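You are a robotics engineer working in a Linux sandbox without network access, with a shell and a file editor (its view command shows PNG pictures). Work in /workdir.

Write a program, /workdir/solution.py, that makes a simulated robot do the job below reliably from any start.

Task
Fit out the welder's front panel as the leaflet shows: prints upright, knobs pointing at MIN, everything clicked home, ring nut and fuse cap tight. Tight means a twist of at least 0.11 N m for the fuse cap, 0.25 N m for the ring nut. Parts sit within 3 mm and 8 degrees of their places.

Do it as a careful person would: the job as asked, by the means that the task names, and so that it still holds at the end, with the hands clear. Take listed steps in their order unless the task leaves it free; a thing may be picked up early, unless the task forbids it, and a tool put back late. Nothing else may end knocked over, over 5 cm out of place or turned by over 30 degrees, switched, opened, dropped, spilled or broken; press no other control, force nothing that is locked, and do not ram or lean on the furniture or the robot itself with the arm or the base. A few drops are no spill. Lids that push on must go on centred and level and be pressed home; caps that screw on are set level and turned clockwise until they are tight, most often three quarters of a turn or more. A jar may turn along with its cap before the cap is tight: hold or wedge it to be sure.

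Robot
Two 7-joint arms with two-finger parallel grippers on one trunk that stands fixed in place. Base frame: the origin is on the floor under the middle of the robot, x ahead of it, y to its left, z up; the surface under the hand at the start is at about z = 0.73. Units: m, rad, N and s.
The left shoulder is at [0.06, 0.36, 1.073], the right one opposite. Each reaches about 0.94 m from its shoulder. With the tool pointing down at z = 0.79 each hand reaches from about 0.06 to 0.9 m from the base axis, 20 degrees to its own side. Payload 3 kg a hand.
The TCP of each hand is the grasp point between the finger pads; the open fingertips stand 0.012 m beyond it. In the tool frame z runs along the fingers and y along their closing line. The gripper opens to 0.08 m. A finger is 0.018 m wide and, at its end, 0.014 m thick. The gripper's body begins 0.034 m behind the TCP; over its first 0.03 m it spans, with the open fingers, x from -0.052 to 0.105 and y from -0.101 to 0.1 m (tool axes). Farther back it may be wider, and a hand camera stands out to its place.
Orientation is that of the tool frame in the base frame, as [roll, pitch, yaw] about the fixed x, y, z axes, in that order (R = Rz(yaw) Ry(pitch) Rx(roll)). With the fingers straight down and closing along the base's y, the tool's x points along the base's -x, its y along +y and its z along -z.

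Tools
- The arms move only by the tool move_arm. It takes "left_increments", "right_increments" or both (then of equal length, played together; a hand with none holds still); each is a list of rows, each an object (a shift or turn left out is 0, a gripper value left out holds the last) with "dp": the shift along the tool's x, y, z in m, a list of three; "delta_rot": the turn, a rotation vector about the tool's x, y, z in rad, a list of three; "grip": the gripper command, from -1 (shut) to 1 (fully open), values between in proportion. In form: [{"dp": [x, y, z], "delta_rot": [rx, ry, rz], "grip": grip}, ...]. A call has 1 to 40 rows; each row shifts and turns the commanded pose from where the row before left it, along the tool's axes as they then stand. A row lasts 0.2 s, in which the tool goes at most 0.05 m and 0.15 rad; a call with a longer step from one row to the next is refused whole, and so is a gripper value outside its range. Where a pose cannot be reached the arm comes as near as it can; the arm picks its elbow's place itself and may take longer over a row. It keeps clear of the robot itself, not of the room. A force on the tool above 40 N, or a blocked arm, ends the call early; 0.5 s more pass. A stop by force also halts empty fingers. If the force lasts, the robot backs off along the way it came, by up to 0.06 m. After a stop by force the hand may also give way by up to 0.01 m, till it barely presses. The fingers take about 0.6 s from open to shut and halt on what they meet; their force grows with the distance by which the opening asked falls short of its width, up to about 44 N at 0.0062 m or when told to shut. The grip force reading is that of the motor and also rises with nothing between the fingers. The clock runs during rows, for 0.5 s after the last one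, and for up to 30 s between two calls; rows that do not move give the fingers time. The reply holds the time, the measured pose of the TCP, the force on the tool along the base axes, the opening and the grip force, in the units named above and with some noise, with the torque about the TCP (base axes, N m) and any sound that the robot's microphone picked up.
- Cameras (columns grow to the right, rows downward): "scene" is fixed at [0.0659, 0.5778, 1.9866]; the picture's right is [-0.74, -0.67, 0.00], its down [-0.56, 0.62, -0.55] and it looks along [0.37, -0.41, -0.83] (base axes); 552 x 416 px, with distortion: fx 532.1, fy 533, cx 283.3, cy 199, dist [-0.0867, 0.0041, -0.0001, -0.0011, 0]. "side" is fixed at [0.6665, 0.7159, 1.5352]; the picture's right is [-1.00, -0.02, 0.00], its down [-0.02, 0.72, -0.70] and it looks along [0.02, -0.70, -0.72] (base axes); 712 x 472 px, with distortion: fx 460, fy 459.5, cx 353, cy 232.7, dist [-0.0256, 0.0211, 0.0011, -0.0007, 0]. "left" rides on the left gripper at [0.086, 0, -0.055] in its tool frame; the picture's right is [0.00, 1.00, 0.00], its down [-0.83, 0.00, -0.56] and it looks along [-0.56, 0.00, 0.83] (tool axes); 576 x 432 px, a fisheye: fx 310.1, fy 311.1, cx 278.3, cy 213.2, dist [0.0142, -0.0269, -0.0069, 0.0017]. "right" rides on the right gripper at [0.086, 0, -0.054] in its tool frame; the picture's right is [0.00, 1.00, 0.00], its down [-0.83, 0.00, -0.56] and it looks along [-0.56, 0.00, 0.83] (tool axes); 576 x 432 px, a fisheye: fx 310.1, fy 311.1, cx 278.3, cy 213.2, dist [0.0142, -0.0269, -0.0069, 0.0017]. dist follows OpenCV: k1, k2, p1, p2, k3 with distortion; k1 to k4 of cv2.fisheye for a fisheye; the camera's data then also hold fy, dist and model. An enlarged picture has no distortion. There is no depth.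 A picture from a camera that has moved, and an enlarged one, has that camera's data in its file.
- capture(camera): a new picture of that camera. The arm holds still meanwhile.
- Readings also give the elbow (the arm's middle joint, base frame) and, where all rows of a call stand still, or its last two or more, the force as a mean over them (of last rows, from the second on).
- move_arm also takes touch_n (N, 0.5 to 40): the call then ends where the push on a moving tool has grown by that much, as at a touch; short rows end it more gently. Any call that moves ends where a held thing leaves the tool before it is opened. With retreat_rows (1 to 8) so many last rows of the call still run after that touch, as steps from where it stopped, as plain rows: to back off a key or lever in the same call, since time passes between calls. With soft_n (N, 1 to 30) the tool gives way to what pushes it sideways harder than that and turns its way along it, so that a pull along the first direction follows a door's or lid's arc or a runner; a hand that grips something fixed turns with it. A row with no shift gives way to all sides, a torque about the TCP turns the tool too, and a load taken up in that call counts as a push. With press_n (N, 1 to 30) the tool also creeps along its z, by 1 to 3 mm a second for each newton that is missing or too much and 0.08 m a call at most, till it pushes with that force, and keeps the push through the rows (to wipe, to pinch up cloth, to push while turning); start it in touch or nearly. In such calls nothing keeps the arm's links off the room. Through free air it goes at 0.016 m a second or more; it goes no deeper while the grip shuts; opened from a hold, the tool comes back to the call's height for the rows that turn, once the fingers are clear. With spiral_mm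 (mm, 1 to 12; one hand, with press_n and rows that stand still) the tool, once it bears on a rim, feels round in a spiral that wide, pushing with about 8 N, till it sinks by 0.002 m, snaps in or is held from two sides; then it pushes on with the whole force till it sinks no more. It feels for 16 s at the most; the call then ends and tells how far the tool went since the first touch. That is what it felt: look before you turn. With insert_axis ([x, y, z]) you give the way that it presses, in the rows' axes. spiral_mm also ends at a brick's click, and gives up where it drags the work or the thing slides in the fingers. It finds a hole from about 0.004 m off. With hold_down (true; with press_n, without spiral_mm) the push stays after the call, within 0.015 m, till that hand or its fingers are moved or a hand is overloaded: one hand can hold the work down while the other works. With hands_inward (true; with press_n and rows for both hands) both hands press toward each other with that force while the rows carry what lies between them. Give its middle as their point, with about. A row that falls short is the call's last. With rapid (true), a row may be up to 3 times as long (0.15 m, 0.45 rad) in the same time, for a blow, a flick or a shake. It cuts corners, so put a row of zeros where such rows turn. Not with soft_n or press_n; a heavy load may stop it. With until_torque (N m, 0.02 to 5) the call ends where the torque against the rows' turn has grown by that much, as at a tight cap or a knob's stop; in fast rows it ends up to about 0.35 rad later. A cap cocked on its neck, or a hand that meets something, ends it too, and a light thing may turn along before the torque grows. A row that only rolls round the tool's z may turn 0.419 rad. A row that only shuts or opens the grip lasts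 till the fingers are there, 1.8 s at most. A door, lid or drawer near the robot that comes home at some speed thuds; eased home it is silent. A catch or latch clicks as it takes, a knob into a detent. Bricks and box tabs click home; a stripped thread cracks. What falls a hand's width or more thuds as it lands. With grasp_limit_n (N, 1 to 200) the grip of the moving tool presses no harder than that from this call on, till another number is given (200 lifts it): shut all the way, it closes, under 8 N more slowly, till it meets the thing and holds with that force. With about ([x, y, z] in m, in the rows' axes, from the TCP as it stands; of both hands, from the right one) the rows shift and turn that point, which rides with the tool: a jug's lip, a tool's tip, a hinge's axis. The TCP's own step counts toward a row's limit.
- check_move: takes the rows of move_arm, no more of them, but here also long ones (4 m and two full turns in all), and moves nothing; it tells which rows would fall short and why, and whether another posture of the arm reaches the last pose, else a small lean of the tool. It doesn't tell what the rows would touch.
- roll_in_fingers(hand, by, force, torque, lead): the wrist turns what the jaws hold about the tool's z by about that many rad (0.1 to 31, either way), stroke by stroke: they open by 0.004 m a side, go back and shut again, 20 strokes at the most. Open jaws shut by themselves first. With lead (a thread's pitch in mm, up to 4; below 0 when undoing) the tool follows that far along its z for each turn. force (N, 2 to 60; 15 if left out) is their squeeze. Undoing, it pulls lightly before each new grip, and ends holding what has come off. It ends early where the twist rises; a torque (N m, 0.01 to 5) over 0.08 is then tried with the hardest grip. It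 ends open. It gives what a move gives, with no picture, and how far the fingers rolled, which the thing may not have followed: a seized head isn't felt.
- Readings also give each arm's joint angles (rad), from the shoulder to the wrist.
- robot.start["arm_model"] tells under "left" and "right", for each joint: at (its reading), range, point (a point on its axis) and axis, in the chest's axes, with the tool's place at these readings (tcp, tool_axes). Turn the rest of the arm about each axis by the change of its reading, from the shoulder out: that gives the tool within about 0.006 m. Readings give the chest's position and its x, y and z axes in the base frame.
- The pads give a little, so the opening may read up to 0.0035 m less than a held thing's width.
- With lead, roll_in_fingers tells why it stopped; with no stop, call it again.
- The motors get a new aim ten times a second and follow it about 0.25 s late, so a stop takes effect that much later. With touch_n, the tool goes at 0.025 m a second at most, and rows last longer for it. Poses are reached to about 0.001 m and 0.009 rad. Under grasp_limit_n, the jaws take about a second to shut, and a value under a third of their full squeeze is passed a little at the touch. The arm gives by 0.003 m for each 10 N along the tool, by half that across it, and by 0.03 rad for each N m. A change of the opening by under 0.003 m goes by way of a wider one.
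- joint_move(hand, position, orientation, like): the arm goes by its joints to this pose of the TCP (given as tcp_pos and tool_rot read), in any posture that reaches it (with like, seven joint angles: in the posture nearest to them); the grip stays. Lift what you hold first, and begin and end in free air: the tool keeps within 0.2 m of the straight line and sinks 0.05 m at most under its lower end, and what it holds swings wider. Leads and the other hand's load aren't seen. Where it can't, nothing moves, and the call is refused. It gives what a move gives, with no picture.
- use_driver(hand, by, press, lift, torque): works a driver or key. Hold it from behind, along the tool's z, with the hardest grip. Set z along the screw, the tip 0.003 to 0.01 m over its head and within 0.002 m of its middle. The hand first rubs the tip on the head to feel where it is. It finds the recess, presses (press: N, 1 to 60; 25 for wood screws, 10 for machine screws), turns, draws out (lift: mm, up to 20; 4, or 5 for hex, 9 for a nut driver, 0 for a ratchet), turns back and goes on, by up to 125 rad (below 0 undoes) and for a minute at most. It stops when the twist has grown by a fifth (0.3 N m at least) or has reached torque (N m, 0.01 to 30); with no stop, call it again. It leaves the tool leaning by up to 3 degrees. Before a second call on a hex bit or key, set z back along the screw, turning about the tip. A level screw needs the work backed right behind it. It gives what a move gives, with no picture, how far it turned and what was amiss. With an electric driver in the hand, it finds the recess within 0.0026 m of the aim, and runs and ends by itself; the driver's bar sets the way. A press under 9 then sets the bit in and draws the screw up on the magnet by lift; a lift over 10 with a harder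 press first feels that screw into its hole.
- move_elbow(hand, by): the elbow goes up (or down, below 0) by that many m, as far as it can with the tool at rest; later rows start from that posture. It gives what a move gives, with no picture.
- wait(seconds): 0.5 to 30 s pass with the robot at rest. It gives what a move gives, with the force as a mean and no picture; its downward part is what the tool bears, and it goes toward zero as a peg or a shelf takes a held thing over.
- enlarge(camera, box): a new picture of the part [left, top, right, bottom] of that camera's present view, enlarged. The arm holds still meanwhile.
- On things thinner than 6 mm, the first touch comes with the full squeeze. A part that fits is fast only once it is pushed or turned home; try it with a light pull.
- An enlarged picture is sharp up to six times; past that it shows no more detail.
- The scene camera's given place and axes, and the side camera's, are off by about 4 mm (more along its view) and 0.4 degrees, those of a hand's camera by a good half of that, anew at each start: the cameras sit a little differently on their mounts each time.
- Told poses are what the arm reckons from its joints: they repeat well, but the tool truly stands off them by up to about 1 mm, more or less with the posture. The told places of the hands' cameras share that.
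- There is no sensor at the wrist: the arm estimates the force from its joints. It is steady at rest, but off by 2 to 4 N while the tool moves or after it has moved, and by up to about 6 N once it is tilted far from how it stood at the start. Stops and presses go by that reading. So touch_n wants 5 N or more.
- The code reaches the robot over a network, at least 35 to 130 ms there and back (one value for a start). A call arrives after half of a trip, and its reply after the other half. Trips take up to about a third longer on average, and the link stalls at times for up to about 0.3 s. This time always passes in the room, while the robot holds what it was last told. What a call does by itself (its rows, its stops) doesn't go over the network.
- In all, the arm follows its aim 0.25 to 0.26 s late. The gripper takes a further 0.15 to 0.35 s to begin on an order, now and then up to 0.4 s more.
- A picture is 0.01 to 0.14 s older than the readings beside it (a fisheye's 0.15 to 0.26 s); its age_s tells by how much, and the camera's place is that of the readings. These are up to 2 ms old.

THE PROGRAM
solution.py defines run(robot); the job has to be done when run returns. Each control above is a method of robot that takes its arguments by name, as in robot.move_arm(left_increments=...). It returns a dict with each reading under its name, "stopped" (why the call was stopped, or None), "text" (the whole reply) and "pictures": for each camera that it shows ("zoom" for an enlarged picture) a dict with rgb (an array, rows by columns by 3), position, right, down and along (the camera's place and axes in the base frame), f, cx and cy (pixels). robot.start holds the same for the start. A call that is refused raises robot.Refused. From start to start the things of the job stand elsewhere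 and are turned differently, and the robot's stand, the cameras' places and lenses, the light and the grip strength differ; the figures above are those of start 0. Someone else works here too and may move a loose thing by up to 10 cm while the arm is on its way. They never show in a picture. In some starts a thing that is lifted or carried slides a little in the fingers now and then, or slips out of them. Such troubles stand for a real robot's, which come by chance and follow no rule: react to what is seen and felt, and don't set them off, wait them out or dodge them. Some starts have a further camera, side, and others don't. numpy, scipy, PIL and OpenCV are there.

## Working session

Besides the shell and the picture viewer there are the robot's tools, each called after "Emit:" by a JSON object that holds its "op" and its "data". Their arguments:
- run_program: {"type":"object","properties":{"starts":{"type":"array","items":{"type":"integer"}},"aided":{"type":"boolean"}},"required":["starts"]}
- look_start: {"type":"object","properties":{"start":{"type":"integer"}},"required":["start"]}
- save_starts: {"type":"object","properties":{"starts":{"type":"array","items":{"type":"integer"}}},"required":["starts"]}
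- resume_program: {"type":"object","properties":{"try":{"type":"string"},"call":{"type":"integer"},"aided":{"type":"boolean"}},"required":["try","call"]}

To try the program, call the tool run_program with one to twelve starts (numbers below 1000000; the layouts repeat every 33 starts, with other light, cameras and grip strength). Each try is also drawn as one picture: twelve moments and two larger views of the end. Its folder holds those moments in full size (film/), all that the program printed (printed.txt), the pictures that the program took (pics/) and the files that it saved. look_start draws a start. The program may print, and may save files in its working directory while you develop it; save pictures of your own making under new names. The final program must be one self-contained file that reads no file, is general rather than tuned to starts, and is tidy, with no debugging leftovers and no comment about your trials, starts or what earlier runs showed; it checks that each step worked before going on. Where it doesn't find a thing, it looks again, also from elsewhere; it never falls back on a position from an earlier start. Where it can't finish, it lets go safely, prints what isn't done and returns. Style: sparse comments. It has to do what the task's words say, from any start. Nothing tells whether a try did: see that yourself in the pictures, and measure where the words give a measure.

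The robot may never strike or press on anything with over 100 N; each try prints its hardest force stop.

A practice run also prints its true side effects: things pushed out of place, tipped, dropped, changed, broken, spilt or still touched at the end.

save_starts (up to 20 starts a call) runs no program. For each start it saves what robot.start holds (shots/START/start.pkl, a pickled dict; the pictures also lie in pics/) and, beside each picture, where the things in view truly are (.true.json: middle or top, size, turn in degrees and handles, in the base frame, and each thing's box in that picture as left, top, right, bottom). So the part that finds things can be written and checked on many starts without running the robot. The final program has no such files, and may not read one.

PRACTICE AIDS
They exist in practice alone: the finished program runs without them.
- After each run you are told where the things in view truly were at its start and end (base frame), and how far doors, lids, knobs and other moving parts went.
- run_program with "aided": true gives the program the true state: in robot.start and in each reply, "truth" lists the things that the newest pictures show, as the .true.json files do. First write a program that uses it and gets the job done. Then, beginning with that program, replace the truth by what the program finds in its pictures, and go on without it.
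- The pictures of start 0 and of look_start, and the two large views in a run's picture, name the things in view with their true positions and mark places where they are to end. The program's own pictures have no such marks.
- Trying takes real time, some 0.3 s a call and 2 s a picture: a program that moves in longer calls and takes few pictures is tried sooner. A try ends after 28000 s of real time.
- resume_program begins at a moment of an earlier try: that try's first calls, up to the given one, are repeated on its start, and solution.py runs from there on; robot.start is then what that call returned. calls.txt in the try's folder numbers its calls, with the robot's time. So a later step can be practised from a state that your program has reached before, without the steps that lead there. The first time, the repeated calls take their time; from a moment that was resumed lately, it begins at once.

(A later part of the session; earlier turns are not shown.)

```bash
cd /workdir; cat src/g_job.py
```

```text
# ---------------------------------------------------------------- the job

TRAVEL_Z = 0.865
HOVER = 0.045


def at_least(pose, z):
    return raised(pose, max(0, z - pose[2, 3]))


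def way_up(pose):
    """The steepest way out for fingers that stand beside a part."""
    return unit(np.array([0, 0, 1]) - pose[2, 1] * pose[:3, 1])


class Job:
    def __init__(self, robot):
        self.robot = robot
        self.arms = {name: Arm(robot, name) for name in HANDS}
        self.parts = leaflet_steps()
        self.connector = next(part for part in self.parts if part.name == "torch connector")
        self.guesses, self.failures = [], []
        self.first_views, self.bench, self.panel, self.panels = None, None, None, None

    def room(self, without=None):
        return Room(self.bench, [part for part in self.parts if part is not without and part.pose is not None])

    # ------------------------------------------------------------ moving

    def park(self, arm):
        """Brings the arm to rest above its side of the bench; returns whether it had to move."""
        rest = frame((0.48, SIDE[arm.name] * 0.36, 1.2), DOWN)
        if arm.near(rest, 0.02, 0.2):
            return False
        high = at_least(arm.pose, 0.96)
        high[:2, 3] = min(high[0, 3], 0.56), np.clip(high[1, 3], -0.36, 0.36)
        for pose in (high, rest):
            if self.bench is None:
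                arm.move(at_least(arm.pose, 1.02), at_least(pose, 1.02))
            else:
                self.travel(arm, pose, self.room())
            if arm.pose[2, 3] > 0.94 and arm.swing(rest, ELBOW_UP):
                break
        return True

    def use(self, name):
        """That arm in a good posture, with the other one out of its way."""
        self.park(self.arms[HANDS[1 - HANDS.index(name)]])
        if abs(self.arms[name].joints[2]) > 0.8:
            self.park(self.arms[name])
        return self.arms[name]

    @staticmethod
    def route(name, start, goal, room):
        """Poses that lead up, across and down to the goal, as clear of everything as can be."""
        def drawn_back(pose):
            return shifted(pose, [min(0, 0.56 - pose[0, 3]), 0, 0])

        best = (np.inf, None)
        for height, detour in itertools.product((TRAVEL_Z, 0.93, 1.03), (False, True)):
            up, over = at_least(start, height), at_least(goal, height)
            way = [up, drawn_back(up), drawn_back(over), over] if detour else [up, over]
            path = np.array(path_through(name, way, 0.02))
            fault = np.maximum(0.03 - room.clearance(name, path, 0.06, 0.014, 0.014), 0).sum()
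            fault += 0.05 * np.isinf(strain(name, path)).sum()
            if fault < best[0] - 0.002:
                best = fault, way
            if not fault:
                break
        return [*best[1], goal]

    def travel(self, arm, goal, room, **options):
        wall = self.bench.left if arm.name == "left" else -self.bench.right
        return arm.move(*self.route(arm.name, arm.pose, goal, room), leeway=wall - 0.105, **options)

    def reachable(self, arm, stops, room):
        """Asks the robot whether the arm can follow the routes through the stops."""
        way = [arm.pose]
        for stop in stops:
            way += self.route(arm.name, way[-1], stop, room)
        path = path_through(arm.name, way, 0.5, 0.6)
        try:
            reply = self.robot.check_move(**{arm.name + "_increments": Arm.rows(path)})
        except self.robot.Refused:
            return True
        log('check', arm.name, reply['text'][:230]) if 'fall short' in reply['text'] else None #DEV
        return "fall short" not in reply["text"]

    # ------------------------------------------------------------ looking

    def wide_view(self, arm):
        return View(self.robot.capture(camera=arm.name)["pictures"][arm.name], arm)

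    def zoom(self, arm, point, reach):
        """An enlarged view of what lies within reach of the point."""
        lens = arm.lens
        local = apply(inverse(arm.pose @ arm.mount @ frame(arm.correction[:3], turn(arm.correction[3:]))), point)
        middle = lens_pixels(local, lens["f"], np.array([lens["cx"], lens["cy"]]), lens["dist"])
        size = np.array(lens["rgb"].shape[1::-1])
        half = int(np.clip(lens["f"] * math.atan2(reach, np.linalg.norm(local)), 46, size[1] / 2 - 2))
        column, row = (int(c) for c in np.clip(middle, half, size - half))
        reply = self.robot.enlarge(camera=arm.name, box=[column - half, row - half, column + half, row + half])
        return View(reply["pictures"]["zoom"], arm)

    def vantages(self, arm, point, distances, count, room):
        """Tool poses from which the camera sees the point well, from different sides."""
        poses, rays, costs = [], [], []
        for heading, slant, distance in itertools.product(np.arange(-150, 181, 30) * DEG,
                                                          np.array([10, 24, 38, 50]) * DEG, distances):
            rays.append(yawed(heading) @ (math.sin(slant), 0, -math.cos(slant)))
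            poses.append(arm.looking(point - distance * rays[-1], heading, slant))
            hidden = 1 - self.bench.in_sight(point + disc(0.025, -0.004, 8), point - distance * rays[-1]).mean()
            costs.append(4 * hidden + 8 * (distance - distances[0]) + 0.4 * slant ** 2)
        poses, rays = np.array(poses), np.array(rays)
        costs = costs + 0.5 * strain(arm.name, poses)
        costs[room.clearance(arm.name, poses, 0.08, 0.014, 0.014) < 0.02] = np.inf
        chosen = []
        while len(chosen) < count and np.isfinite(costs.min()):
            chosen.append(costs.argmin())
            costs += 1.5 * np.exp(-np.square(rays - rays[chosen[-1]]).sum(-1) / 0.4)
            costs[chosen[-1]] = np.inf
        return sorted(poses[chosen], key=lambda pose: attitude(arm.name, pose)[2])

    def views_of(self, arm, point, distances, count, reach=None):
        room, views = self.room(), []
        for pose in self.vantages(arm, point, distances, count, room):
            self.travel(arm, pose, room, pause=2)
            views.append(self.zoom(arm, point, reach) if reach else self.wide_view(arm))
        return views

    def sweep(self):
        """Wide views of the whole bench, lane by lane from the middle outward."""
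        views = []
        for name in HANDS:
            arm, stations = self.use(name), [(0.43, 14), (0.56, 24), (0.68, 34)]
            self.park(arm)
            for lane in (0.11, 0.32, 0.53):
                if lane > 0.4:
                    _, _, right, left = mat_extent(mat_seen(views))
                    lane = min(lane, (left if name == "left" else -right) - 0.14)
                    if lane < 0.37:
                        break
                for x, slant in stations:
                    arm.move(arm.looking((x, SIDE[name] * lane, 1.06), 0, slant * DEG), pause=2)
                    views.append(self.wide_view(arm))
                stations.reverse()
        return views

    def locate_panel(self):
        for _ in range(3):
            self.first_views = self.sweep()
            panel = find_panel(self.first_views)
            if panel is not None:
                self.bench = Bench(self.first_views, panel)
                near = [view for name in HANDS[::-1]
                        for view in self.views_of(self.use(name), panel[:3, 3], (0.25, 0.32), 5, 0.14)]
                self.panel, self.panels = calibrate(near, panel)
            if self.panel is not None:
                log('panel', self.panel[:3, 3], lean_and_yaw(self.panel[:3, :3])[1] / DEG, 'arms', (self.panels['left'] - self.panel)[:3, 3] * 1000, [a.correction * 1000 for a in self.arms.values()]) #DEV
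                for view in self.first_views:
                    view.place(view.arm.correction)
                return
        raise Trouble("the panel is not to be seen")

    def survey(self, views):
        """Finds the bench's fixed things and the loose parts."""
        self.bench = Bench(views, self.panel)
        self.bench.fix(self.parts)
        for view in views:
            earlier = min(self.first_views, key=lambda first: np.linalg.norm(first.position - view.position))
            if earlier is not view and np.linalg.norm(earlier.position - view.position) < 0.01:
                view.earlier = earlier
        self.guesses = []
        self.search(views, ~self.bench.panel if views is self.first_views else self.bench.inside)

    def search(self, views, region):
        """Replaces what is known of the region by what the views show."""
        parts = [part for part in self.parts if not part.mounted]
        self.guesses = [guess for guess in self.guesses if not self.bench.height(guess.middle, region)]
        self.guesses += guess_places([part for part in parts if part.shape is not FUSE], views, self.bench, region)
        self.assign()
        log('search', ' '.join(f'{p.name[:2]}{p.name.split()[-1][0]}:' + (describe(p.guess) if p.guess else 'NONE') for p in parts)) #DEV

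    def assign(self):
        chosen = share_out([guess for guess in self.guesses if not guess.part.mounted])
        for part in self.parts:
            if not part.mounted:
                part.guess = chosen.get(part)
                part.pose = part.guess and part.guess.pose

    def forget(self, point, radius):
        self.guesses = [guess for guess in self.guesses if np.linalg.norm((guess.middle - point)[:2]) > radius]

    def nearer_hand(self, point):
        return "left" if point[1] > 0 else "right"

    def inspect(self, part, hand=None):
        """Looks closely at where the part is thought to be, and settles what is there."""
        point, doubtful = part.middle, part.troubles or tilt_of(part.pose) > 0.01 or not part.guess.coloured
        hints = {part: []}
        for guess in sorted(self.guesses, key=lambda guess: -guess.worth):
            if guess.overlaps(part.guess) and guess.worth > 0.15 * part.guess.worth and not guess.part.mounted:
                hints.setdefault(guess.part, []).extend([guess.pose] * (tilt_of(guess.pose) > 0.01))
        for other in self.parts:
            unsure = not (other.mounted or other.guess and other.guess.coloured and other.guess.agreement > 0.45)
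            if doubtful and unsure and FUSE not in (part.shape, other.shape):
                hints.setdefault(other, [])
        reach = max(other.shape.radius for other in hints) + LOOK_MARGIN + 0.008
        arm = self.use(hand or self.nearer_hand(point))
        views = self.views_of(arm, point, (0.21, 0.27, 0.35), 3 if doubtful else 2, reach)
        if not views:
            raise Trouble(f"there is no view of the {part.name}")
        self.forget(point, 0.6 * part.shape.radius)
        found = close_guesses(list(hints), views, point[:2], self.bench, hints)
        self.guesses += found
        self.assign()
        log('inspect', part.name, arm.name, len(views), [g.part.name + ':' + describe(g) for g in sorted(found, key=lambda g: -g.worth)[:3]]) #DEV

    def comb(self, part, xy, loose=True):
        """Searches enlarged views for what the wide ones miss: the fuse, or a part on the panel."""
        views = self.views_of(self.use(self.nearer_hand(xy)), np.r_[xy, BOARD_Z], (0.33, 0.38), 3, 0.14)
        found = [] #DEV
        k = len(self.guesses) #DEV
        if views and part.shape is FUSE:
            self.guesses += fuse_in_board(part, views, xy, self.bench)
            self.guesses += loose_fuse(part, views, xy, 0.14, self.bench) if loose else []
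        elif views:
            self.guesses += comb_jig(part, views, self.bench)
        self.assign()
        log('fuse' if part.shape is FUSE else 'comb', xy, [describe(g) for g in sorted(self.guesses[k:], key=lambda g: -g.worth)[:4]]) #DEV

    def look_around(self, point):
        views = self.views_of(self.use(self.nearer_hand(point)), np.r_[point[:2], TABLE_Z], (0.32, 0.38), 4)
        self.search(views, np.linalg.norm(BENCH.points(0)[..., :2] - point[:2], axis=-1) < 0.16)

    def searches(self, part):
        """Searches ever wider; yields after each step what a guess must be worth to be looked into."""
        yield 12
        if part.shape is FUSE:
            labels, count = ndimage.label(self.bench.boards)
            boards = [BENCH.at(ndimage.center_of_mass(labels == i + 1), 0)[:2] for i in range(count)]
            first = self.panel[:2, 3] if part.last_seen is None else part.last_seen[:2]
            around = sorted(first + corners((-0.17, 0, 0.17), np.arange(-2, 3) * 0.17, (0,))[:, :2],
                            key=lambda xy: np.linalg.norm(xy - first))
            places = [(xy, False) for xy in sorted(boards, key=lambda xy: xy[1])]
            places.insert(len(places) if part.last_seen is None else 0, (first, True))
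            for xy, loose in places + [(xy, True) for xy in around[1:] if self.bench.height(xy, self.bench.inside)]:
                self.comb(part, xy, loose)
                yield 12
        else:
            if part.last_seen is not None:
                self.look_around(part.last_seen)
                yield 12
            self.survey(self.sweep())
            yield 12
            self.comb(part, self.panel[:2, 3])
            yield 12
        yield 0

    def find(self, part):
        """Makes sure of where the part is."""
        for least in self.searches(part):
            for _ in range(4):
                if part.guess is None or part.guess.worth < least or part.guess.views:
                    break
                if part.last_seen is None and part.shape is not FUSE:
                    part.last_seen = part.middle
                plan = next(plans_for(part, self.room(part), self.panels), None) if part.guess.upright else None
                self.inspect(part, plan and plan.hand)
            if part.guess is not None and part.guess.views:
                part.last_seen = part.middle
                return
        raise Trouble(f"the {part.name} is not to be found")

    # ------------------------------------------------------------ taking and setting down

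    def choose(self, part):
        room, refused = self.room(part), []
        for plan in plans_for(part, room, self.panels, self.failures):
            stops = np.array([part.pose @ plan.grip, plan.goal @ plan.hold])
            if any(hand == plan.hand and np.abs(stops - other).max() < 0.3 for hand, other in refused):
                continue
            arm = self.use(plan.hand)
            if self.reachable(arm, stops, room) or self.park(arm) and self.reachable(arm, stops, room):
                log('plan', part.name, plan.hand, 'final' if plan.final else 'stage', f'{plan.cost:.1f} pitch {np.arccos(-plan.hold[2, 2]) / DEG:.0f} at', plan.hold[:3, 3] * 1000, f'w {plan.width * 1000:.0f} open {plan.opening * 1000:.0f} rel {plan.release * 1000:.0f} goal', plan.goal[:3, 3], f'tilt {tilt_of(plan.goal) / DEG:.0f}') #DEV
                return plan
            refused.append((plan.hand, stops))
            if len(refused) > 7:
                break
        return None

    def last_look(self, arm, part):
        """From just above the part: it must still be there, and its pose is made more exact."""
        guess = part.guess
        view = self.zoom(arm, part.middle, part.shape.radius + LOOK_MARGIN + 0.004)
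        *earlier, last = fine_patches([part], [*guess.views, view], part.middle, self.bench)
        alone = refine([last], guess.shape, guess.pose, np.eye(6)[:2], [3 * MM])
        here, there = (agreement([last], guess.shape, pose) for pose in (guess.pose, alone))
        log('last look', describe(Guess(part, guess.shape, guess.pose, [last])), f'bare {last.bare(guess.shape, guess.pose):.2f} there {there:.2f} alone', (alone - guess.pose)[:3, 3] * 1000) #DEV
        if (last.bare(guess.shape, guess.pose) > 0.3 and here < 0.3
                or np.linalg.norm((alone - guess.pose)[:3, 3]) > 3.5 * MM and there > max(here + 0.15, 0.4)):
            raise Trouble(f"the {part.name} has moved")
        if here > 0.5 * guess.agreement:
            freedoms = freedoms_of(guess.shape, guess.pose, guess.upright)
            part.pose = refine([last] * len(earlier) + earlier, guess.shape, guess.pose, freedoms, [0.7 * MM])
        if guess.upright and part.shape.dial:
            part.pose = part.pose @ frame(rotation=yawed(print_turn(part.shape, part.pose, [*guess.views, view])))
            log('turned', describe(Guess(part, guess.shape, part.pose))) #DEV

    def take(self, arm, part, plan):
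        grip = part.pose @ plan.grip
        back = way_up(grip)
        if not self.travel(arm, shifted(grip, HOVER * back), self.room(part), opening=plan.opening, pause=2):
            self.failures.append((arm.name, grip))
            self.park(arm)
            raise Trouble(f"the arm does not get to the {part.name}")
        self.last_look(arm, part)
        grip = part.pose @ plan.grip
        self.failures.append((arm.name, grip))
        arm.settle(shifted(grip, 0.7 * HOVER * back))
        if not arm.ease(grip) or not arm.settle(grip):
            log('blocked', (arm.pose - grip)[:3, 3] * 1000, arm.reply['stopped']) #DEV
            arm.move(shifted(arm.pose, HOVER * back), step=0.01)
            raise Trouble(f"the fingers do not get to the {part.name}")
        arm.shut(15 if part.shape is FUSE else 200)
        log('grip', f'{arm.opening * 1000:.1f} of {plan.width * 1000:.1f}', arm.reply[arm.name + '_force']) #DEV
        least, most = (-4.5 * MM, 2 * MM) if plan.final else (-max(0.35 * plan.width, 4.5 * MM), 9 * MM)
        if not max(plan.width + least, 2.5 * MM) < arm.opening < plan.width + most:
            self.let_go(arm, plan.opening)
            raise Trouble(f"the fingers missed the {part.name}")
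        self.failures.pop()
        self.forget(part.middle, 0.6 * part.shape.radius)
        self.guesses = [guess for guess in self.guesses if guess.part is not part or not guess.views]
        arm.loaded, part.pose, part.guess, part.just_moved = True, None, None, False
        if not self.on_thread(arm, part, plan):
            arm.move(shifted(grip, HOVER * back), step=0.012)
            self.check_held(arm, part)

    def on_thread(self, arm, part, plan):
        """Whether a part that screws on is so far down that it must not be pulled."""
        off = (arm.pose @ inverse(plan.hold) - part.target(self.panels[arm.name]))[:3, 3]
        return bool(part.thread) and np.linalg.norm(off[:2]) < 5 * MM and off[2] < part.entry - part.seat - 4.5 * MM

    def expect(self, part, pose):
        """Notes where a part has just been left."""
        self.guesses += [Guess(other, other.shape, pose) for other in self.parts
                         if other is part or other.twin_of(part) and not other.mounted]
        self.assign()

    def check_held(self, arm, part):
        if arm.reply["stopped"]:
            arm.rest()
        part.last_seen = arm.pose[:3, 3]
        if arm.opening < 2.5 * MM:
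            arm.loaded, target = False, part.target(self.panel)
            if np.linalg.norm((target[:3, 3] - part.last_seen)[:2]) < 0.025:
                self.expect(part, raised(target, part.entry - part.seat))
            raise Trouble(f"the {part.name} slipped out of the fingers")

    def carry(self, arm, part, goal):
        for _ in range(2):
            arrived = self.travel(arm, goal, self.room())
            self.check_held(arm, part)
            if arrived:
                return
        raise Trouble(f"the {part.name} cannot be carried there")

    def let_go(self, arm, opening):
        arm.open(max(opening, arm.opening + 4 * MM))
        arm.loaded = False
        arm.move(shifted(arm.pose, HOVER * way_up(arm.pose)), step=0.012, pause=2)

    def put_down(self, arm, part, plan):
        down = plan.goal @ plan.hold
        self.carry(arm, part, raised(down, 0.025))
        arm.ease(raised(down, 0.3 * MM), 6)
        self.check_held(arm, part)
        pose = arm.pose @ inverse(plan.hold)
        log('put down', (arm.pose - down)[:3, 3] * 1000, arm.reply['stopped']) #DEV
        self.let_go(arm, plan.release)
        part.just_moved = True
        if tilt_of(pose) < 40 * DEG:
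            pose = resting(part.shape, yawed(lean_and_yaw(pose[:3, :3])[1]), pose[:2, 3], TABLE_Z)
        self.expect(part, pose)

    def put_aside(self, arm, part, plan):
        """Frees the hand of a part that could not be brought to its goal."""
        room = self.room()
        try:
            if arm.ease(raised(arm.pose, 0.02), 15) and set_down(plan, part.shape, plan.goal[:3, :3], room,
                                                                 room.free_spots(3)):
                self.put_down(arm, part, plan)
        except (Trouble, self.robot.Refused) as trouble:
            print(trouble)
        if arm.loaded:
            arm.ease(raised(arm.pose, TABLE_Z - arm.pose[2, 3]), 6)
            part.last_seen = arm.pose[:3, 3]
            self.let_go(arm, plan.opening)

    # ------------------------------------------------------------ mounting

    def insert(self, arm, part, plan):
        """Feels the part into its hole."""
        seat, depth = plan.goal @ plan.hold, part.entry - part.seat
        above = raised(seat, self.panels[arm.name][2, 3] + part.entry + 4 * MM - plan.goal[2, 3])
        pressing = {"insert_axis": (-seat[2, :3]).tolist(), "press_n": 25 if part.clicks else 12}
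        if self.on_thread(arm, part, plan):
            arm.send([{}] * 10, **pressing)
            return
        self.carry(arm, part, raised(above, 0.022))
        arm.settle(raised(above, 0.022))
        self.zoom(arm, apply(arm.pose @ inverse(plan.hold), part.shape.middle), part.shape.radius + 0.012) #DEV
        log('in hand', part.name, truth_in_hand(part, arm.pose @ inverse(plan.hold))) #DEV
        # Feeling about in a hole that a loose part has already found would only drag it askew.
        loose = not (part.clicks or part.thread or part.shape is FUSE)
        for spiral in [{}] * loose + [{"spiral_mm": 3}, {"spiral_mm": 6}]:
            arm.heard = ""
            if arm.ease(above):
                arm.settle(above)
            self.check_held(arm, part)
            arm.send([{}] * 10, **spiral, **pressing)
            why = str(arm.reply['stopped'])[-130:-43] #DEV
            self.check_held(arm, part)
            log('insert', spiral.get('spiral_mm'), (arm.pose - seat)[:3, 3] * 1000, arm.heard, f'{arm.opening * 1000:.1f}', arm.reply[arm.name + '_force'], why) #DEV
            entered = arm.pose[2, 3] - seat[2, 3] < (depth - 4.5 * MM if spiral else 3 * MM)
            if part.clicks and entered and "snap" not in arm.heard:
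                arm.send([{}] * 8, **pressing | {"press_n": 30})
                log('press', (arm.pose - seat)[:3, 3] * 1000, arm.heard) #DEV
            if "snap" in arm.heard or entered and not part.clicks:
                return
            if not arm.ease(raised(arm.pose, above[2, 3] + 3 * MM - arm.pose[2, 3]), 15 if part.thread else 35):
                if part.thread:
                    return
        raise Trouble(f"the {part.name} does not go in")

    def screw(self, arm, part, plan):
        """Turns the part till it is tight. If that fails, or turns the connector along, it is taken off again."""
        lead, travel, torque = part.thread
        seat, rolled, fault = plan.goal @ plan.hold, 0, "does not get tight"
        if not arm.near(seat, 2.5 * MM, 0.03):
            arm.open(arm.opening + 6 * MM)
            arm.ease(seat)
        for _ in range(4):
            reply = arm.roll(12, lead, torque=torque)
            log('roll', reply['fingers rolled'], reply['stopped'], reply.get('heard'), arm.pose[:3, 3]) #DEV
            rolled += abs(reply["fingers rolled"])
            if tight := "torque" in (reply["stopped"] or ""):
                break
        if tight and rolled > 0.6 * 2 * math.pi * travel / lead:
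            self.let_go(arm, 0)
            if part.shape is not NUT or self.is_straight(arm, self.connector):
                return
            arm.ease(raised(seat, -travel * MM))
            arm.loaded, fault = True, "has turned the connector"
        arm.roll(-min(rolled + 3, 30), -lead)
        arm.shut(200)
        self.check_held(arm, part)
        raise Trouble(f"the {part.name} {fault}")

    def is_straight(self, arm, part):
        """Whether the print of a part in its place is upright, seen from where the arm is."""
        pose = part.target(self.panel)
        view = self.zoom(arm, apply(pose, 2 * part.shape.middle), 0.025)
        log('turn', part.name, f'{print_turn(part.shape, pose, [view], 180) / DEG:.0f}', (_truth(part) or {}).get('yaw')) #DEV
        return abs(print_turn(part.shape, pose, [view], 180)) < 6.5 * DEG

    def reject(self, part, fault):
        """Notes that a part in its place has to be taken out and fitted anew."""
        part.mounted = False
        self.bench.fix(self.parts)
        self.expect(part, part.target(self.panel))
        raise Trouble(f"the {part.name} {fault}")

    def press_home(self, arm, part, plan):
        """Presses on the part's top with the fingertips; returns how far it stands above its seat."""
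        rotation = (plan.goal @ plan.hold)[:3, :3]
        edge = (np.clip(-0.09 * rotation[2, 0], -9 * MM, 9 * MM), 0, 12 * MM)
        top = apply(part.target(self.panels[arm.name]), 2 * part.shape.middle)
        touching = frame(top - rotation @ edge, rotation)
        arm.move(raised(touching, 0.02), opening=max(plan.width - 0.024, 0), pause=5)
        arm.ease(raised(touching, -5 * MM), 8)
        high = arm.pose[2, 3] - touching[2, 3]
        log('top', f'{high * 1000:.1f}', arm.reply[arm.name + '_force']) #DEV
        arm.move(raised(touching, HOVER), step=0.012, opening=plan.release, pause=4)
        return high

    def mount(self, arm, part, plan):
        self.insert(arm, part, plan)
        if part.thread:
            self.screw(arm, part, plan)
        else:
            self.let_go(arm, plan.release)
            if not part.clicks and abs(self.press_home(arm, part, plan)) > 2.5 * MM:
                self.reject(part, "is not seated")
            if part.shape.dial and not self.is_straight(arm, part):
                self.reject(part, "is not straight")
        log('mounted', part.name) #DEV
        part.pose, part.mounted = raised(part.target(self.panel), -part.thread[1] * MM if part.thread else 0), True
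        self.bench.fix(self.parts)
        self.assign()

    def recheck_connector(self):
        """Nothing keys the connector, so a mishap with the nut may have turned it."""
        top = apply(self.connector.pose, 2 * self.connector.shape.middle)
        views = self.views_of(self.use(self.nearer_hand(top)), top, (0.21, 0.27), 2, 0.025)
        log('recheck', print_turn(self.connector.shape, self.connector.pose, views, 180) / DEG, (_truth(self.connector) or {}).get('yaw')) #DEV
        if views and abs(print_turn(self.connector.shape, self.connector.pose, views, 180)) > 4.5 * DEG:
            self.reject(self.connector, "has turned")

    def handle(self, part):
        """Takes the part and mounts it, or brings it to where that will be possible."""
        self.find(part)
        if part.shape is NUT and part.troubles and np.linalg.norm((part.pose - self.connector.pose)[:2, 3]) > 0.03:
            self.recheck_connector()
        plan = self.choose(part)
        if plan is None:
            part.guess.views = None
            raise Trouble(f"there is no way to take the {part.name}")
        arm = self.use(plan.hand)
        try:
            self.take(arm, part, plan)
            (self.mount if plan.final else self.put_down)(arm, part, plan)
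        except (Trouble, self.robot.Refused):
            if arm.loaded:
                self.put_aside(arm, part, plan)
            elif part.guess is not None:
                part.guess.views = None
            raise

    def fit_parts(self):
        """Works on the first step that is not done, till all are or one has used up its attempts."""
        while todo := [part for part in self.parts if not part.mounted]:
            todo = [part for part in todo if not hasattr(part, 'skip')] #DEV
            if not todo: return #DEV
            part = todo[0]
            part.attempts += 1
            if part.attempts > 14 or part.troubles > 5: #DEV
                print(f"not done: the {part.name}"); part.skip = True; continue #DEV
            if part.attempts > 14:
                return
            try:
                self.handle(part)
            except (Trouble, self.robot.Refused) as trouble:
                print(trouble)
                part.troubles += 1
                part.troubles += 4 * ("to be found" in str(trouble)) #DEV

    def run(self):
        try:
            self.locate_panel()
            self.survey(self.first_views)
            self.fit_parts()
        except (Trouble, self.robot.Refused) as trouble:
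            print(trouble)
        for arm in self.arms.values():
            self.park(arm)
        missing = [part.name for part in self.parts if not part.mounted]
        print("not done: " + ", ".join(missing) if missing else "the panel is fitted out")


def run(robot):
    robot = Spy(robot) #DEV
    job = Job(robot)
    robot.job = job #DEV
    try: #DEV
        job.run()
    except Exception as e: #DEV
        import traceback; log('CRASH', traceback.format_exc()); _print('CRASH', repr(e)[:200]) #DEV
    finally: #DEV
        robot.finish() #DEV
```

```bash
cd /workdir; cat src/f_plan.py
```

```text
# ---------------------------------------------------------------- room and reach

def box_surface(x, y, z, step):
    axes = [np.linspace(low, high, math.ceil((high - low) / step) + 1) for low, high in (x, y, z)]
    points = np.stack(np.meshgrid(*axes, indexing="ij"), -1)
    outer = np.ones(points.shape[:3], bool)
    outer[1:-1, 1:-1, 1:-1] = False
    return points[outer] * MM


# Boxes in the tool frame (mm); a finger's y counts from its pad.
FINGER_BOXES = [((-9, 9), (0, 14), (3, 12)), ((-9.5, 9.5), (0, 17), (-7, -2)), ((-10, 10), (3, 23), (-17, -12)),
                ((-11, 11), (3, 28), (-30, -22))]
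BODY_BOXES = [((-31, 31), (-101, 101), (-100, -34)), ((-52, 115), (-18, 18), (-85, -45)),
              ((-50, 50), (-50, 50), (-260, -100))]
FINGER = np.vstack([box_surface(*box, 5) for box in FINGER_BOXES])
BODY = np.vstack([box_surface(*box, step) for box, step in zip(BODY_BOXES, (17, 17, 34))])
HAND_CORNERS = np.vstack([corners(*box) for box in FINGER_BOXES + BODY_BOXES]) * MM
JOINT_BALL = np.vstack([disc(0.14, 0, 12), disc(0.11, -0.045, 10), disc(0.05, -0.068, 5)])
PAD = corners((-9, 9), (0,), (-7, 12)) * MM
# From tight to roomy: the fingers' gap beside the part, the margins round fingers and body, and the cost.
FITS = [(2 * MM, 0, 0, 10), (2 * MM, 0, 5 * MM, 4), (3.5 * MM, 2 * MM, 8 * MM, 1), (6 * MM, 6 * MM, 14 * MM, 0)]
UPPER_ARM, FOREARM = 0.327, 0.393
THREAD_SLACK = 6 * DEG


class Posture:
    """The arm at some tool poses, with its elbow at the highest."""

    def __init__(self, name, poses):
        along, up = poses[:, :3, 2], np.array([0, 0, 1])
        flange = poses[:, :3, 3] - 0.207 * along - SHOULDER[name]
        forearm, rolls = flange * (1, 1, 0), []
        for _ in range(3):
            radial = unit(forearm - along * (forearm * along).sum(-1, keepdims=True))
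            rolls.append(np.arctan2(-(radial * poses[:, :3, 1]).sum(-1), -(radial * poses[:, :3, 0]).sum(-1)))
            wrist = flange - 0.088 * radial
            span, level = np.linalg.norm(wrist, axis=-1, keepdims=True), unit(wrist * (1, 1, 0))
            rise = np.arcsin(wrist[:, 2:] / span)
            slope = rise - corner_angle(FOREARM, span, UPPER_ARM)
            forearm = level * np.cos(slope) + up * np.sin(slope)
        rise += corner_angle(UPPER_ARM, span, FOREARM)
        self.wrist = SHOULDER[name] + wrist
        self.elbow = SHOULDER[name] + UPPER_ARM * (level * np.cos(rise) + up * np.sin(rise))
        self.spare = UPPER_ARM + FOREARM - 0.006 - span[:, 0]
        self.unfolded = np.linalg.norm(wrist[:, :2], axis=-1) - 0.215
        self.bend = (along * (level * np.sin(slope) - up * np.cos(slope))).sum(-1)
        self.swivel = np.arctan2((along * np.cross(up, level)).sum(-1), self.bend)
        self.yaw = wrap(rolls[0] + SIDE[name] * 45 * DEG)
        self.roll = self.yaw + wrap(rolls[-1] - rolls[0])


def corner_angle(a, b, opposite):
    return np.arccos(np.clip((a * a + b * b - opposite * opposite) / (2 * a * b), -1, 1))


def strain(name, poses):
    """How awkward each tool pose is for the arm.

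    It is infinite out of reach, too near the shoulder, past the last joint's stop and where the wrist would flip."""
    arm = Posture(name, poses)
    margins = np.array([arm.spare / 0.02, arm.unfolded / 0.1, (arm.bend - 0.1) / 0.35])
    cost = (1, 3, 3) @ np.clip(1 - margins, 0, 1) ** 2 + (arm.roll / (140 * DEG)) ** 6 + arm.swivel ** 2
    possible = (margins > 0).all(0) & (np.abs(arm.roll) < 155 * DEG) & (np.abs(arm.yaw) < 165 * DEG)
    return np.where(possible, cost, np.inf)


class Room:
    """Where a hand fits, among the bench's things and the given parts."""

    def __init__(self, bench, parts):
        self.bench, self.heights, self.widened = bench, np.maximum(bench.floor, heights_of(parts)), {}

    def over(self, points, margin):
        """The least height of each set of points over what is under them or within the margin."""
        if margin not in self.widened:
            self.widened[margin] = cv2.dilate(self.heights, disc_kernel(2 * margin))
        return (points[..., 2] - self.bench.height(points, self.widened[margin])).min(-1)

    def clearance(self, name, poses, openings, margin, berth):
        axes, places = poses[:, :3, :3].transpose(0, 2, 1), poses[:, None, :3, 3]
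        aside = axes[:, None, 1] * np.reshape(openings, (-1, 1, 1)) / 2
        fingers = np.concatenate([FINGER @ axes + aside, FINGER * (1, -1, 1) @ axes - aside], 1) + places
        arm = Posture(name, poses)
        links = np.hstack([arm.wrist[:, None] + JOINT_BALL, arm.elbow[:, None] + 1.3 * JOINT_BALL])
        return np.min([self.over(fingers, margin), self.over(BODY @ axes + places, berth) - berth / 2,
                       self.over(links, berth + 0.01) - berth / 2], 0)

    def fit(self, name, poses, widths, lift):
        """For each tool pose its cost (infinite where it will not do) and the opening there is room for."""
        effort, widths = strain(name, poses), np.broadcast_to(widths, len(poses))
        costs, openings = np.full(len(poses), np.inf), np.zeros(len(poses))
        left = np.flatnonzero(np.isfinite(effort))
        for gap, margin, berth, cost in FITS:
            if len(left):
                left = left[self.clearance(name, poses[left], widths[left] + 2 * gap, margin, berth) > lift]
                costs[left], openings[left] = effort[left] + cost, widths[left] + 2 * gap
        return costs, openings

    def free_spots(self, count):
        """Clear places on the mat that both hands reach easily."""
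        points = BENCH.points(TABLE_Z)
        bare = np.uint8((self.heights < TABLE_Z + 2 * MM) & self.bench.inside)
        worth = np.minimum(cv2.distanceTransform(bare, cv2.DIST_L2, 5) * BENCH.cell, 0.09)
        worth -= 0.15 * np.linalg.norm(points[..., :2] - (0.45, 0), axis=-1) + (points[..., 0] < 0.37)
        spots = []
        for _ in range(count):
            spots.append(points[np.unravel_index(worth.argmax(), worth.shape)][:2])
            worth[np.linalg.norm(points[..., :2] - spots[-1], axis=-1) < 0.07] = -2
        return spots


# ---------------------------------------------------------------- holds

class Plan:
    """One arm takes a part with a hold (the tool's pose in the part's frame) and sets it down at goal."""

    def __init__(self, cost, hand, hold, width, opening, goal=None, release=None, final=False):
        self.cost, self.hand, self.hold, self.width, self.opening = cost, hand, hold, width, opening
        self.grip, self.goal, self.release, self.final = hold, goal, release, final


def azimuths(shape):
    return np.arange(0, 360, 90 if shape.square else 10) * DEG


def width_profile(shape, azimuth):
    """Heights along the shape, and its width at each between fingers that come from that side."""
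    levels = np.arange(0.25 * MM, shape.hull[:, 2].max(), 0.5 * MM)
    widths = np.zeros(len(levels))
    for body in shape.bodies:
        inside = (levels > body[:, 2].min()) & (levels < body[:, 2].max())
        widths[inside] = np.maximum(widths[inside], np.ptp(body @ yawed(azimuth)[:, 1]))
    return levels, widths


def mounting_plans(part, room, panels):
    """Ways to take an upright part straight to its place."""
    holds, widths, pitches = [], [], []
    for azimuth in azimuths(part.shape):
        width = np.interp(part.tip + 2 * MM, *width_profile(part.shape, azimuth))
        for pitch in [0] if part.thread else range(-50, 51, 10):
            rotation = yawed(azimuth) @ turn([0, pitch * DEG, 0]) @ DOWN
            holds.append(frame((0, 0, part.tip - (PAD @ rotation[2]).min()), rotation))
            widths.append(width)
            pitches.append(pitch)
    holds, widths, pitches = np.array(holds), np.array(widths), np.array(pitches)
    plans = []
    for hand in HANDS:
        places = part.target(panels[hand]) @ holds
        if part.thread:
            places = places @ frame(rotation=yawed(THREAD_SLACK))
        taking, openings = room.fit(hand, part.pose @ holds, widths, 0.2 * MM)
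        setting, releases = room.fit(hand, places, widths, 0.2 * MM)
        for i in np.flatnonzero(np.isfinite(taking)):
            j = i if part.shape.turned else np.where(pitches == pitches[i], setting, np.inf).argmin()
            if np.isfinite(setting[j]) and pitches[j] == pitches[i]:
                cost = taking[i] + setting[j] + (pitches[i] / 18) ** 2 + widths[i] / 0.1
                # A pad on a knob's raised pointer would turn the knob.
                cost += 3 * ("knob" in part.name and abs(holds[i][:3, 1] @ TO_MIN[:, 0]) > 0.7)
                plans.append(Plan(cost, hand, holds[i], widths[i], openings[i], places[j] @ inverse(holds[i]),
                                  releases[j], True))
    return plans


def fuse_plans(part, room, panels):
    """Ways to take a fuse that lies on its side aslant by one end, and to start it into its holder."""
    axis, plans = part.pose[:3, 2], []
    aside = unit(np.cross(axis, (0, 0, 1)))
    for hand, end, flip, pitch in itertools.product(HANDS, (1, -1), (0, math.pi), np.array([40, 45, 50]) * DEG):
        upward = np.column_stack([np.cross(aside, axis), end * aside, end * axis])
        lying = frame(part.middle - upward @ FUSE.middle, upward)
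        rotation = turn([0, pitch, 0]) @ DOWN @ yawed(flip)
        pad = PAD @ rotation.T
        hold = frame((-2.4 * MM, 0, 27 * MM) - pad[pad[:, 0].argmin()] * (1, 0, 1), rotation)
        short = max(22 * MM - apply(hold, PAD)[:, 2].min(), 0)
        goals = np.array([raised(part.target(panels[hand]), short) @ frame(rotation=yawed(a)) for a in azimuths(FUSE)])
        taking, openings = room.fit(hand, np.array([lying @ hold]), 6 * MM, -2 * MM)
        setting, releases = room.fit(hand, goals @ hold, 6 * MM, -2 * MM)
        best = setting.argmin()
        if np.isfinite(taking[0] + setting[best]):
            plans.append(Plan(taking[0] + setting[best], hand, hold, 6 * MM, openings[0], goals[best], releases[best], True))
            plans[-1].grip = inverse(part.pose) @ lying @ hold
    return plans


def side_grips(shape, azimuth):
    """Holds from that side across the shape's axis, in a frame turned that way: pose, width and cost."""
    levels, widths = width_profile(shape, azimuth)
    lengths = width_profile(shape, azimuth + 90 * DEG)[1] if shape.square else np.full(len(levels), MM)
    columns, rows = np.nonzero(np.abs(np.arange(-24, 25, 2) * MM)[:, None] < lengths / 2)
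    touchable = np.column_stack([(columns - 12) * 2 * MM, 0 * rows, levels[rows]])
    reach = math.ceil(lengths.max() / (8 * MM)) + 1
    places = corners(np.arange(-reach, reach + 1) * 4 * MM, (0,), np.arange(-0.008, levels[-1] + 0.01, 0.002))
    hull, heights = shape.hull @ yawed(azimuth), levels - places[:, 2:]
    for pitch in np.arange(-180, 180, 5) * DEG:
        rotation = turn([0, pitch, 0]) @ DOWN
        extent = corners((-9, 9), (0,), (-20, 12)) @ rotation[2] * MM
        width = (widths * ((heights > extent.min() - 1.5 * MM) & (heights < extent.max() + 1.5 * MM))).max(1)
        x, _, z = np.moveaxis((touchable - places[:, None]) @ rotation, -1, 0)
        held = (np.abs(x) < 7 * MM) & (np.abs(z - 2 * MM) < 8 * MM) & (widths[rows] > width[:, None] - 0.8 * MM)
        contact = held.sum(1) / (4 if shape.square else 1)
        deep = (hull @ rotation[:, 2]).min() - places @ rotation[:, 2] < -30 * MM
        for i in np.flatnonzero((contact >= 5) & ~deep):
            off_pad = np.hypot(x[i, held[i]].mean(), z[i, held[i]].mean() - 3 * MM) / (7 * MM)
            off_axis = touchable[held[i], 0].mean() / (10 * MM)
            yield frame(places[i], rotation), width[i], 12 / contact[i] + off_pad ** 2 + off_axis ** 2


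def side_tilt(shape, azimuth):
    """The tilt (about the y of a frame turned by azimuth) at which the shape rests on its side."""
    hull, tilts = shape.hull @ yawed(azimuth), np.arange(70, 111) * DEG
    return tilts[((shape.middle - hull) @ [np.sin(tilts), 0 * tilts, np.cos(tilts)]).max(0).argmin()]


def ways_down(shape, azimuth, standing):
    """Such tilts from which the shape settles upright, or else on its side; each with its cost."""
    if standing:
        hull = shape.hull @ yawed(azimuth)
        tipping = math.atan2(hull[hull[:, 2] < 0.1 * MM, 0].max(), 1.25 * shape.middle[2])
        return [(tilt, 3 * (tilt / tipping) ** 2 + abs(tilt)) for tilt in np.arange(-35, 36, 5) * DEG
                if abs(tilt) < 0.6 * tipping]
    rest = side_tilt(shape, azimuth)
    return [(side * (rest + off), 12 + 8 * abs(off)) for side in (-1, 1) for off in np.arange(-10, 16, 5) * DEG]


def best_tilt(shape, azimuth, hold, ways):
    """The cheapest of the ways down that keeps the hand off the table, and its cost."""
    tilts, costs = np.array(ways).T
    ups = np.array([np.sin(tilts), 0 * tilts, np.cos(tilts)])
    spare = (apply(hold, HAND_CORNERS) @ ups).min(0) - (shape.hull @ yawed(azimuth) @ ups).min(0)
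    lean = np.arccos(np.clip(-hold[:3, 2] @ ups, -1, 1))
    costs = np.where(spare > 2 * MM, costs + (lean / (45 * DEG)) ** 2 + np.clip(1 - spare / (6 * MM), 0, 1), np.inf)
    return tilts[costs.argmin()], costs.min()


@functools.cache
def carrying_holds(shape, standing):
    """Holds in which the shape can be set down: poses, widths, costs and its rotations when down."""
    holds = []
    for azimuth in azimuths(shape):
        if shape.square or not azimuth:
            ways = ways_down(shape, azimuth, standing)
            grips = [(*grip, *best_tilt(shape, azimuth, grip[0], ways)) for grip in side_grips(shape, azimuth)]
        turned = frame(rotation=yawed(azimuth))
        holds += [(turned @ pose, width, cost + extra, turn([0, -tilt, 0]) @ yawed(-azimuth))
                  for pose, width, cost, tilt, extra in grips if extra < np.inf]
    return [np.array(column) for column in zip(*holds)]


def lean_costs(poses):
    """What it costs to take a part with the tool in each of these poses; infinite if it leans too far."""
    down, slope = -poses[:, 2, 2], poses[:, 2, 1]
    costs = (np.arccos(np.clip(down, -1, 1)) / (45 * DEG)) ** 2 + (slope / 0.2) ** 2
    return np.where((down > 0.49) & (np.abs(slope) < 0.45), costs, np.inf)


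def regrip_costs(shape, goals, room):
    """How hard it will be to stand up a part that lies at each of the goals, which differ only in place and yaw."""
    holds, widths, costs, _ = carrying_holds(shape, True)
    poses, efforts = goals[0] @ holds, [np.full(len(goals), 15.0)]
    spare = (poses[:, 2, :3] @ HAND_CORNERS.T).min(1) + poses[:, 2, 3] - TABLE_Z
    costs = np.where(spare > 1.5 * MM, costs + lean_costs(poses) - np.minimum(spare / (2 * MM), 3), np.inf)
    while len(efforts) < 10 and np.isfinite(costs.min()):
        i = costs.argmin()
        efforts += [room.fit(hand, goals @ holds[i], widths[i], MM)[0] for hand in HANDS]
        costs[(holds[:, :3, :3] * holds[i, :3, :3]).sum((1, 2)) > 2.9] = np.inf
    return np.min(efforts, 0)


def places_on_mat(shape, rotation, spots):
    return np.array([resting(shape, yawed(yaw * DEG) @ rotation, spot, TABLE_Z)
                     for spot in spots for yaw in range(0, 360, 15)])


def set_down(plan, shape, rotation, room, spots):
    """Completes the plan with a place on the mat; returns whether there is one."""
    goals = places_on_mat(shape, rotation, spots)
    costs, releases = room.fit(plan.hand, goals @ plan.hold, np.ptp(shape.hull @ plan.hold[:3, 1]), MM)
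    costs += np.repeat(np.arange(len(spots)), 24) * 0.5
    if abs(rotation[2, 2]) < 0.7:
        sinking = side_tilt(shape, math.atan2(rotation[2, 1], rotation[2, 0])) - tilt_of(rotation)
        settled = turn(unit(np.cross((0, 0, 1), rotation[:, 2])) * sinking) @ rotation
        lying = places_on_mat(shape, settled, spots)
        costs += ndimage.uniform_filter1d(regrip_costs(shape, lying, room).reshape(-1, 24), 3, mode="wrap").ravel()
    best = costs.argmin()
    plan.goal, plan.release, plan.cost = goals[best], releases[best], plan.cost + costs[best]
    return np.isfinite(costs[best])


def staging_plans(part, room, standing, skews=(0,), count=5):
    """Ways to bring a part to a free place on the mat, upright or else on its side.

    skews: angles by which the fingers may meet a flat-sided part, which then turns between them."""
    holds, widths, costs, rotations = carrying_holds(part.shape, standing)
    costs = costs + lean_costs(part.pose @ holds)
    usable = np.flatnonzero(np.isfinite(costs))
    source = np.tile(usable, len(skews))
    grips = holds[source]
    grips[:, :3, :3] = np.concatenate([yawed(skew * DEG) @ holds[usable, :3, :3] for skew in skews])
    costs = costs[source] + (np.repeat(skews, len(usable)) / 13) ** 2
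    poses, spots, plans = part.pose @ grips, room.free_spots(2 if standing else 3), []
    for hand in HANDS:
        rough = costs + strain(hand, poses)
        order, found = rough.argsort()[:np.isfinite(rough).sum()], []
        for chunk in np.split(order, range(250, len(order), 250))[:120 * bool(len(order))]:
            if len(found) > count and min(found)[0] < rough[chunk[0]] + 1:
                break
            across = ((part.shape.hull - grips[chunk, None, :3, 3]) * grips[chunk, None, :3, 1]).sum(-1)
            taking, openings = room.fit(hand, poses[chunk], np.minimum(2 * np.abs(across).max(1), 0.068), MM)
            found += [entry for entry in zip(costs[chunk] + taking, chunk, openings) if entry[0] < np.inf]
        taken = []
        for cost, i, opening in sorted(found):
            if len(taken) < count and all(np.trace(grips[i][:3, :3].T @ other) < 2.93 for other in taken):
                taken.append(grips[i][:3, :3])
                plan = Plan(cost + 2, hand, holds[source[i]], widths[source[i]], opening)
                plan.grip = grips[i]
                plans += [plan] if set_down(plan, part.shape, rotations[source[i]], room, spots) else []
    return plans


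def pinching_plans(part, room, count=3):
    """Ways to lift a part out of a tight place just as it lies, and to set it down in the open."""
    hull, yaws = apply(part.pose, part.shape.hull) - part.middle, np.arange(0, 360, 10) * DEG
    spans = np.array([np.ptp(hull @ yawed(yaw)[:, 1]) for yaw in yaws])
    skews = (spans - ndimage.minimum_filter1d(spans, 5, mode="wrap")) / (2 * MM)
    plans, base = [], 13 if tilt_of(part.pose) < 115 * DEG else 22
    for hand in HANDS:
        outward, options = unit((part.middle - SHOULDER[hand]) * (1, 1, 0)), []
        leans = [np.cross(outward, (0, 0, out)) + side * outward
                 for out in (0, 15, -15, 22, 30) for side in (0, -12, 12)]
        for (yaw, skew), lean in itertools.product(zip(yaws, skews), leans):
            rotation = turn(lean * DEG) @ yawed(yaw) @ DOWN
            across = hull @ rotation[:, 1]
            cost = base + skew + lean @ lean / 400 + (rotation[2, 1] / 0.2) ** 2
            for aside, depth in itertools.product((0, -5, 5), (8, 5, 2)):
                place = part.middle + rotation @ (aside * MM, (across.max() + across.min()) / 2, (depth - 12) * MM)
                options.append((frame(place, rotation), np.ptp(across), cost + abs(aside) / 2 + 12 / depth))
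        poses, widths, costs = (np.array(column) for column in zip(*options))
        taking, openings = room.fit(hand, poses, widths, 0.5 * MM)
        costs += taking
        for _ in range(count):
            i = costs.argmin()
            plan = Plan(costs[i], hand, inverse(part.pose) @ poses[i], widths[i], openings[i])
            if np.isfinite(plan.cost) and set_down(plan, part.shape, part.pose[:3, :3], room, room.free_spots(3)):
                plans.append(plan)
            costs[poses[:, :3, 1] @ poses[i, :3, 1] > 0.95] = np.inf
    return plans


def plans_for(part, room, panels, failures=()):
    """Yields ways to bring the part to its place, or nearer to that, the best first.

    failures: the hands and tool poses with which taking it has not worked."""
    tilt, movable, plans = tilt_of(part.pose), part.shape is not FUSE, []
    kinds = [(0, tilt < (0.01 if movable else 45 * DEG), lambda: mounting_plans(part, room, panels)),
             (0, tilt > 20 * DEG and not movable, lambda: fuse_plans(part, room, panels)),
             (3.5, movable, lambda: staging_plans(part, room, True)),
             (9, part.shape.square, lambda: staging_plans(part, room, True, (-30, -20, -10, 10, 20, 30))),
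             (14, movable and tilt > 40 * DEG, lambda: staging_plans(part, room, False)),
             (14, movable or tilt > 45 * DEG, lambda: pinching_plans(part, room))]
    for least, possible, more in kinds:
        while plans and plans[0].cost < least:
            yield plans.pop(0)
        for plan in more() if possible else []:
            grip = part.pose @ plan.grip
            plan.cost += 6 * sum(hand == plan.hand and np.abs((grip - pose) * (1, 1, 1, 20)).max() < 0.3
                                 for hand, pose in failures)
            plan.cost += 30 * (part.just_moved and abs(tilt_of(plan.goal) - tilt) < 30 * DEG < tilt)
            plans.append(plan)
        plans.sort(key=lambda plan: plan.cost)
    yield from plans
```

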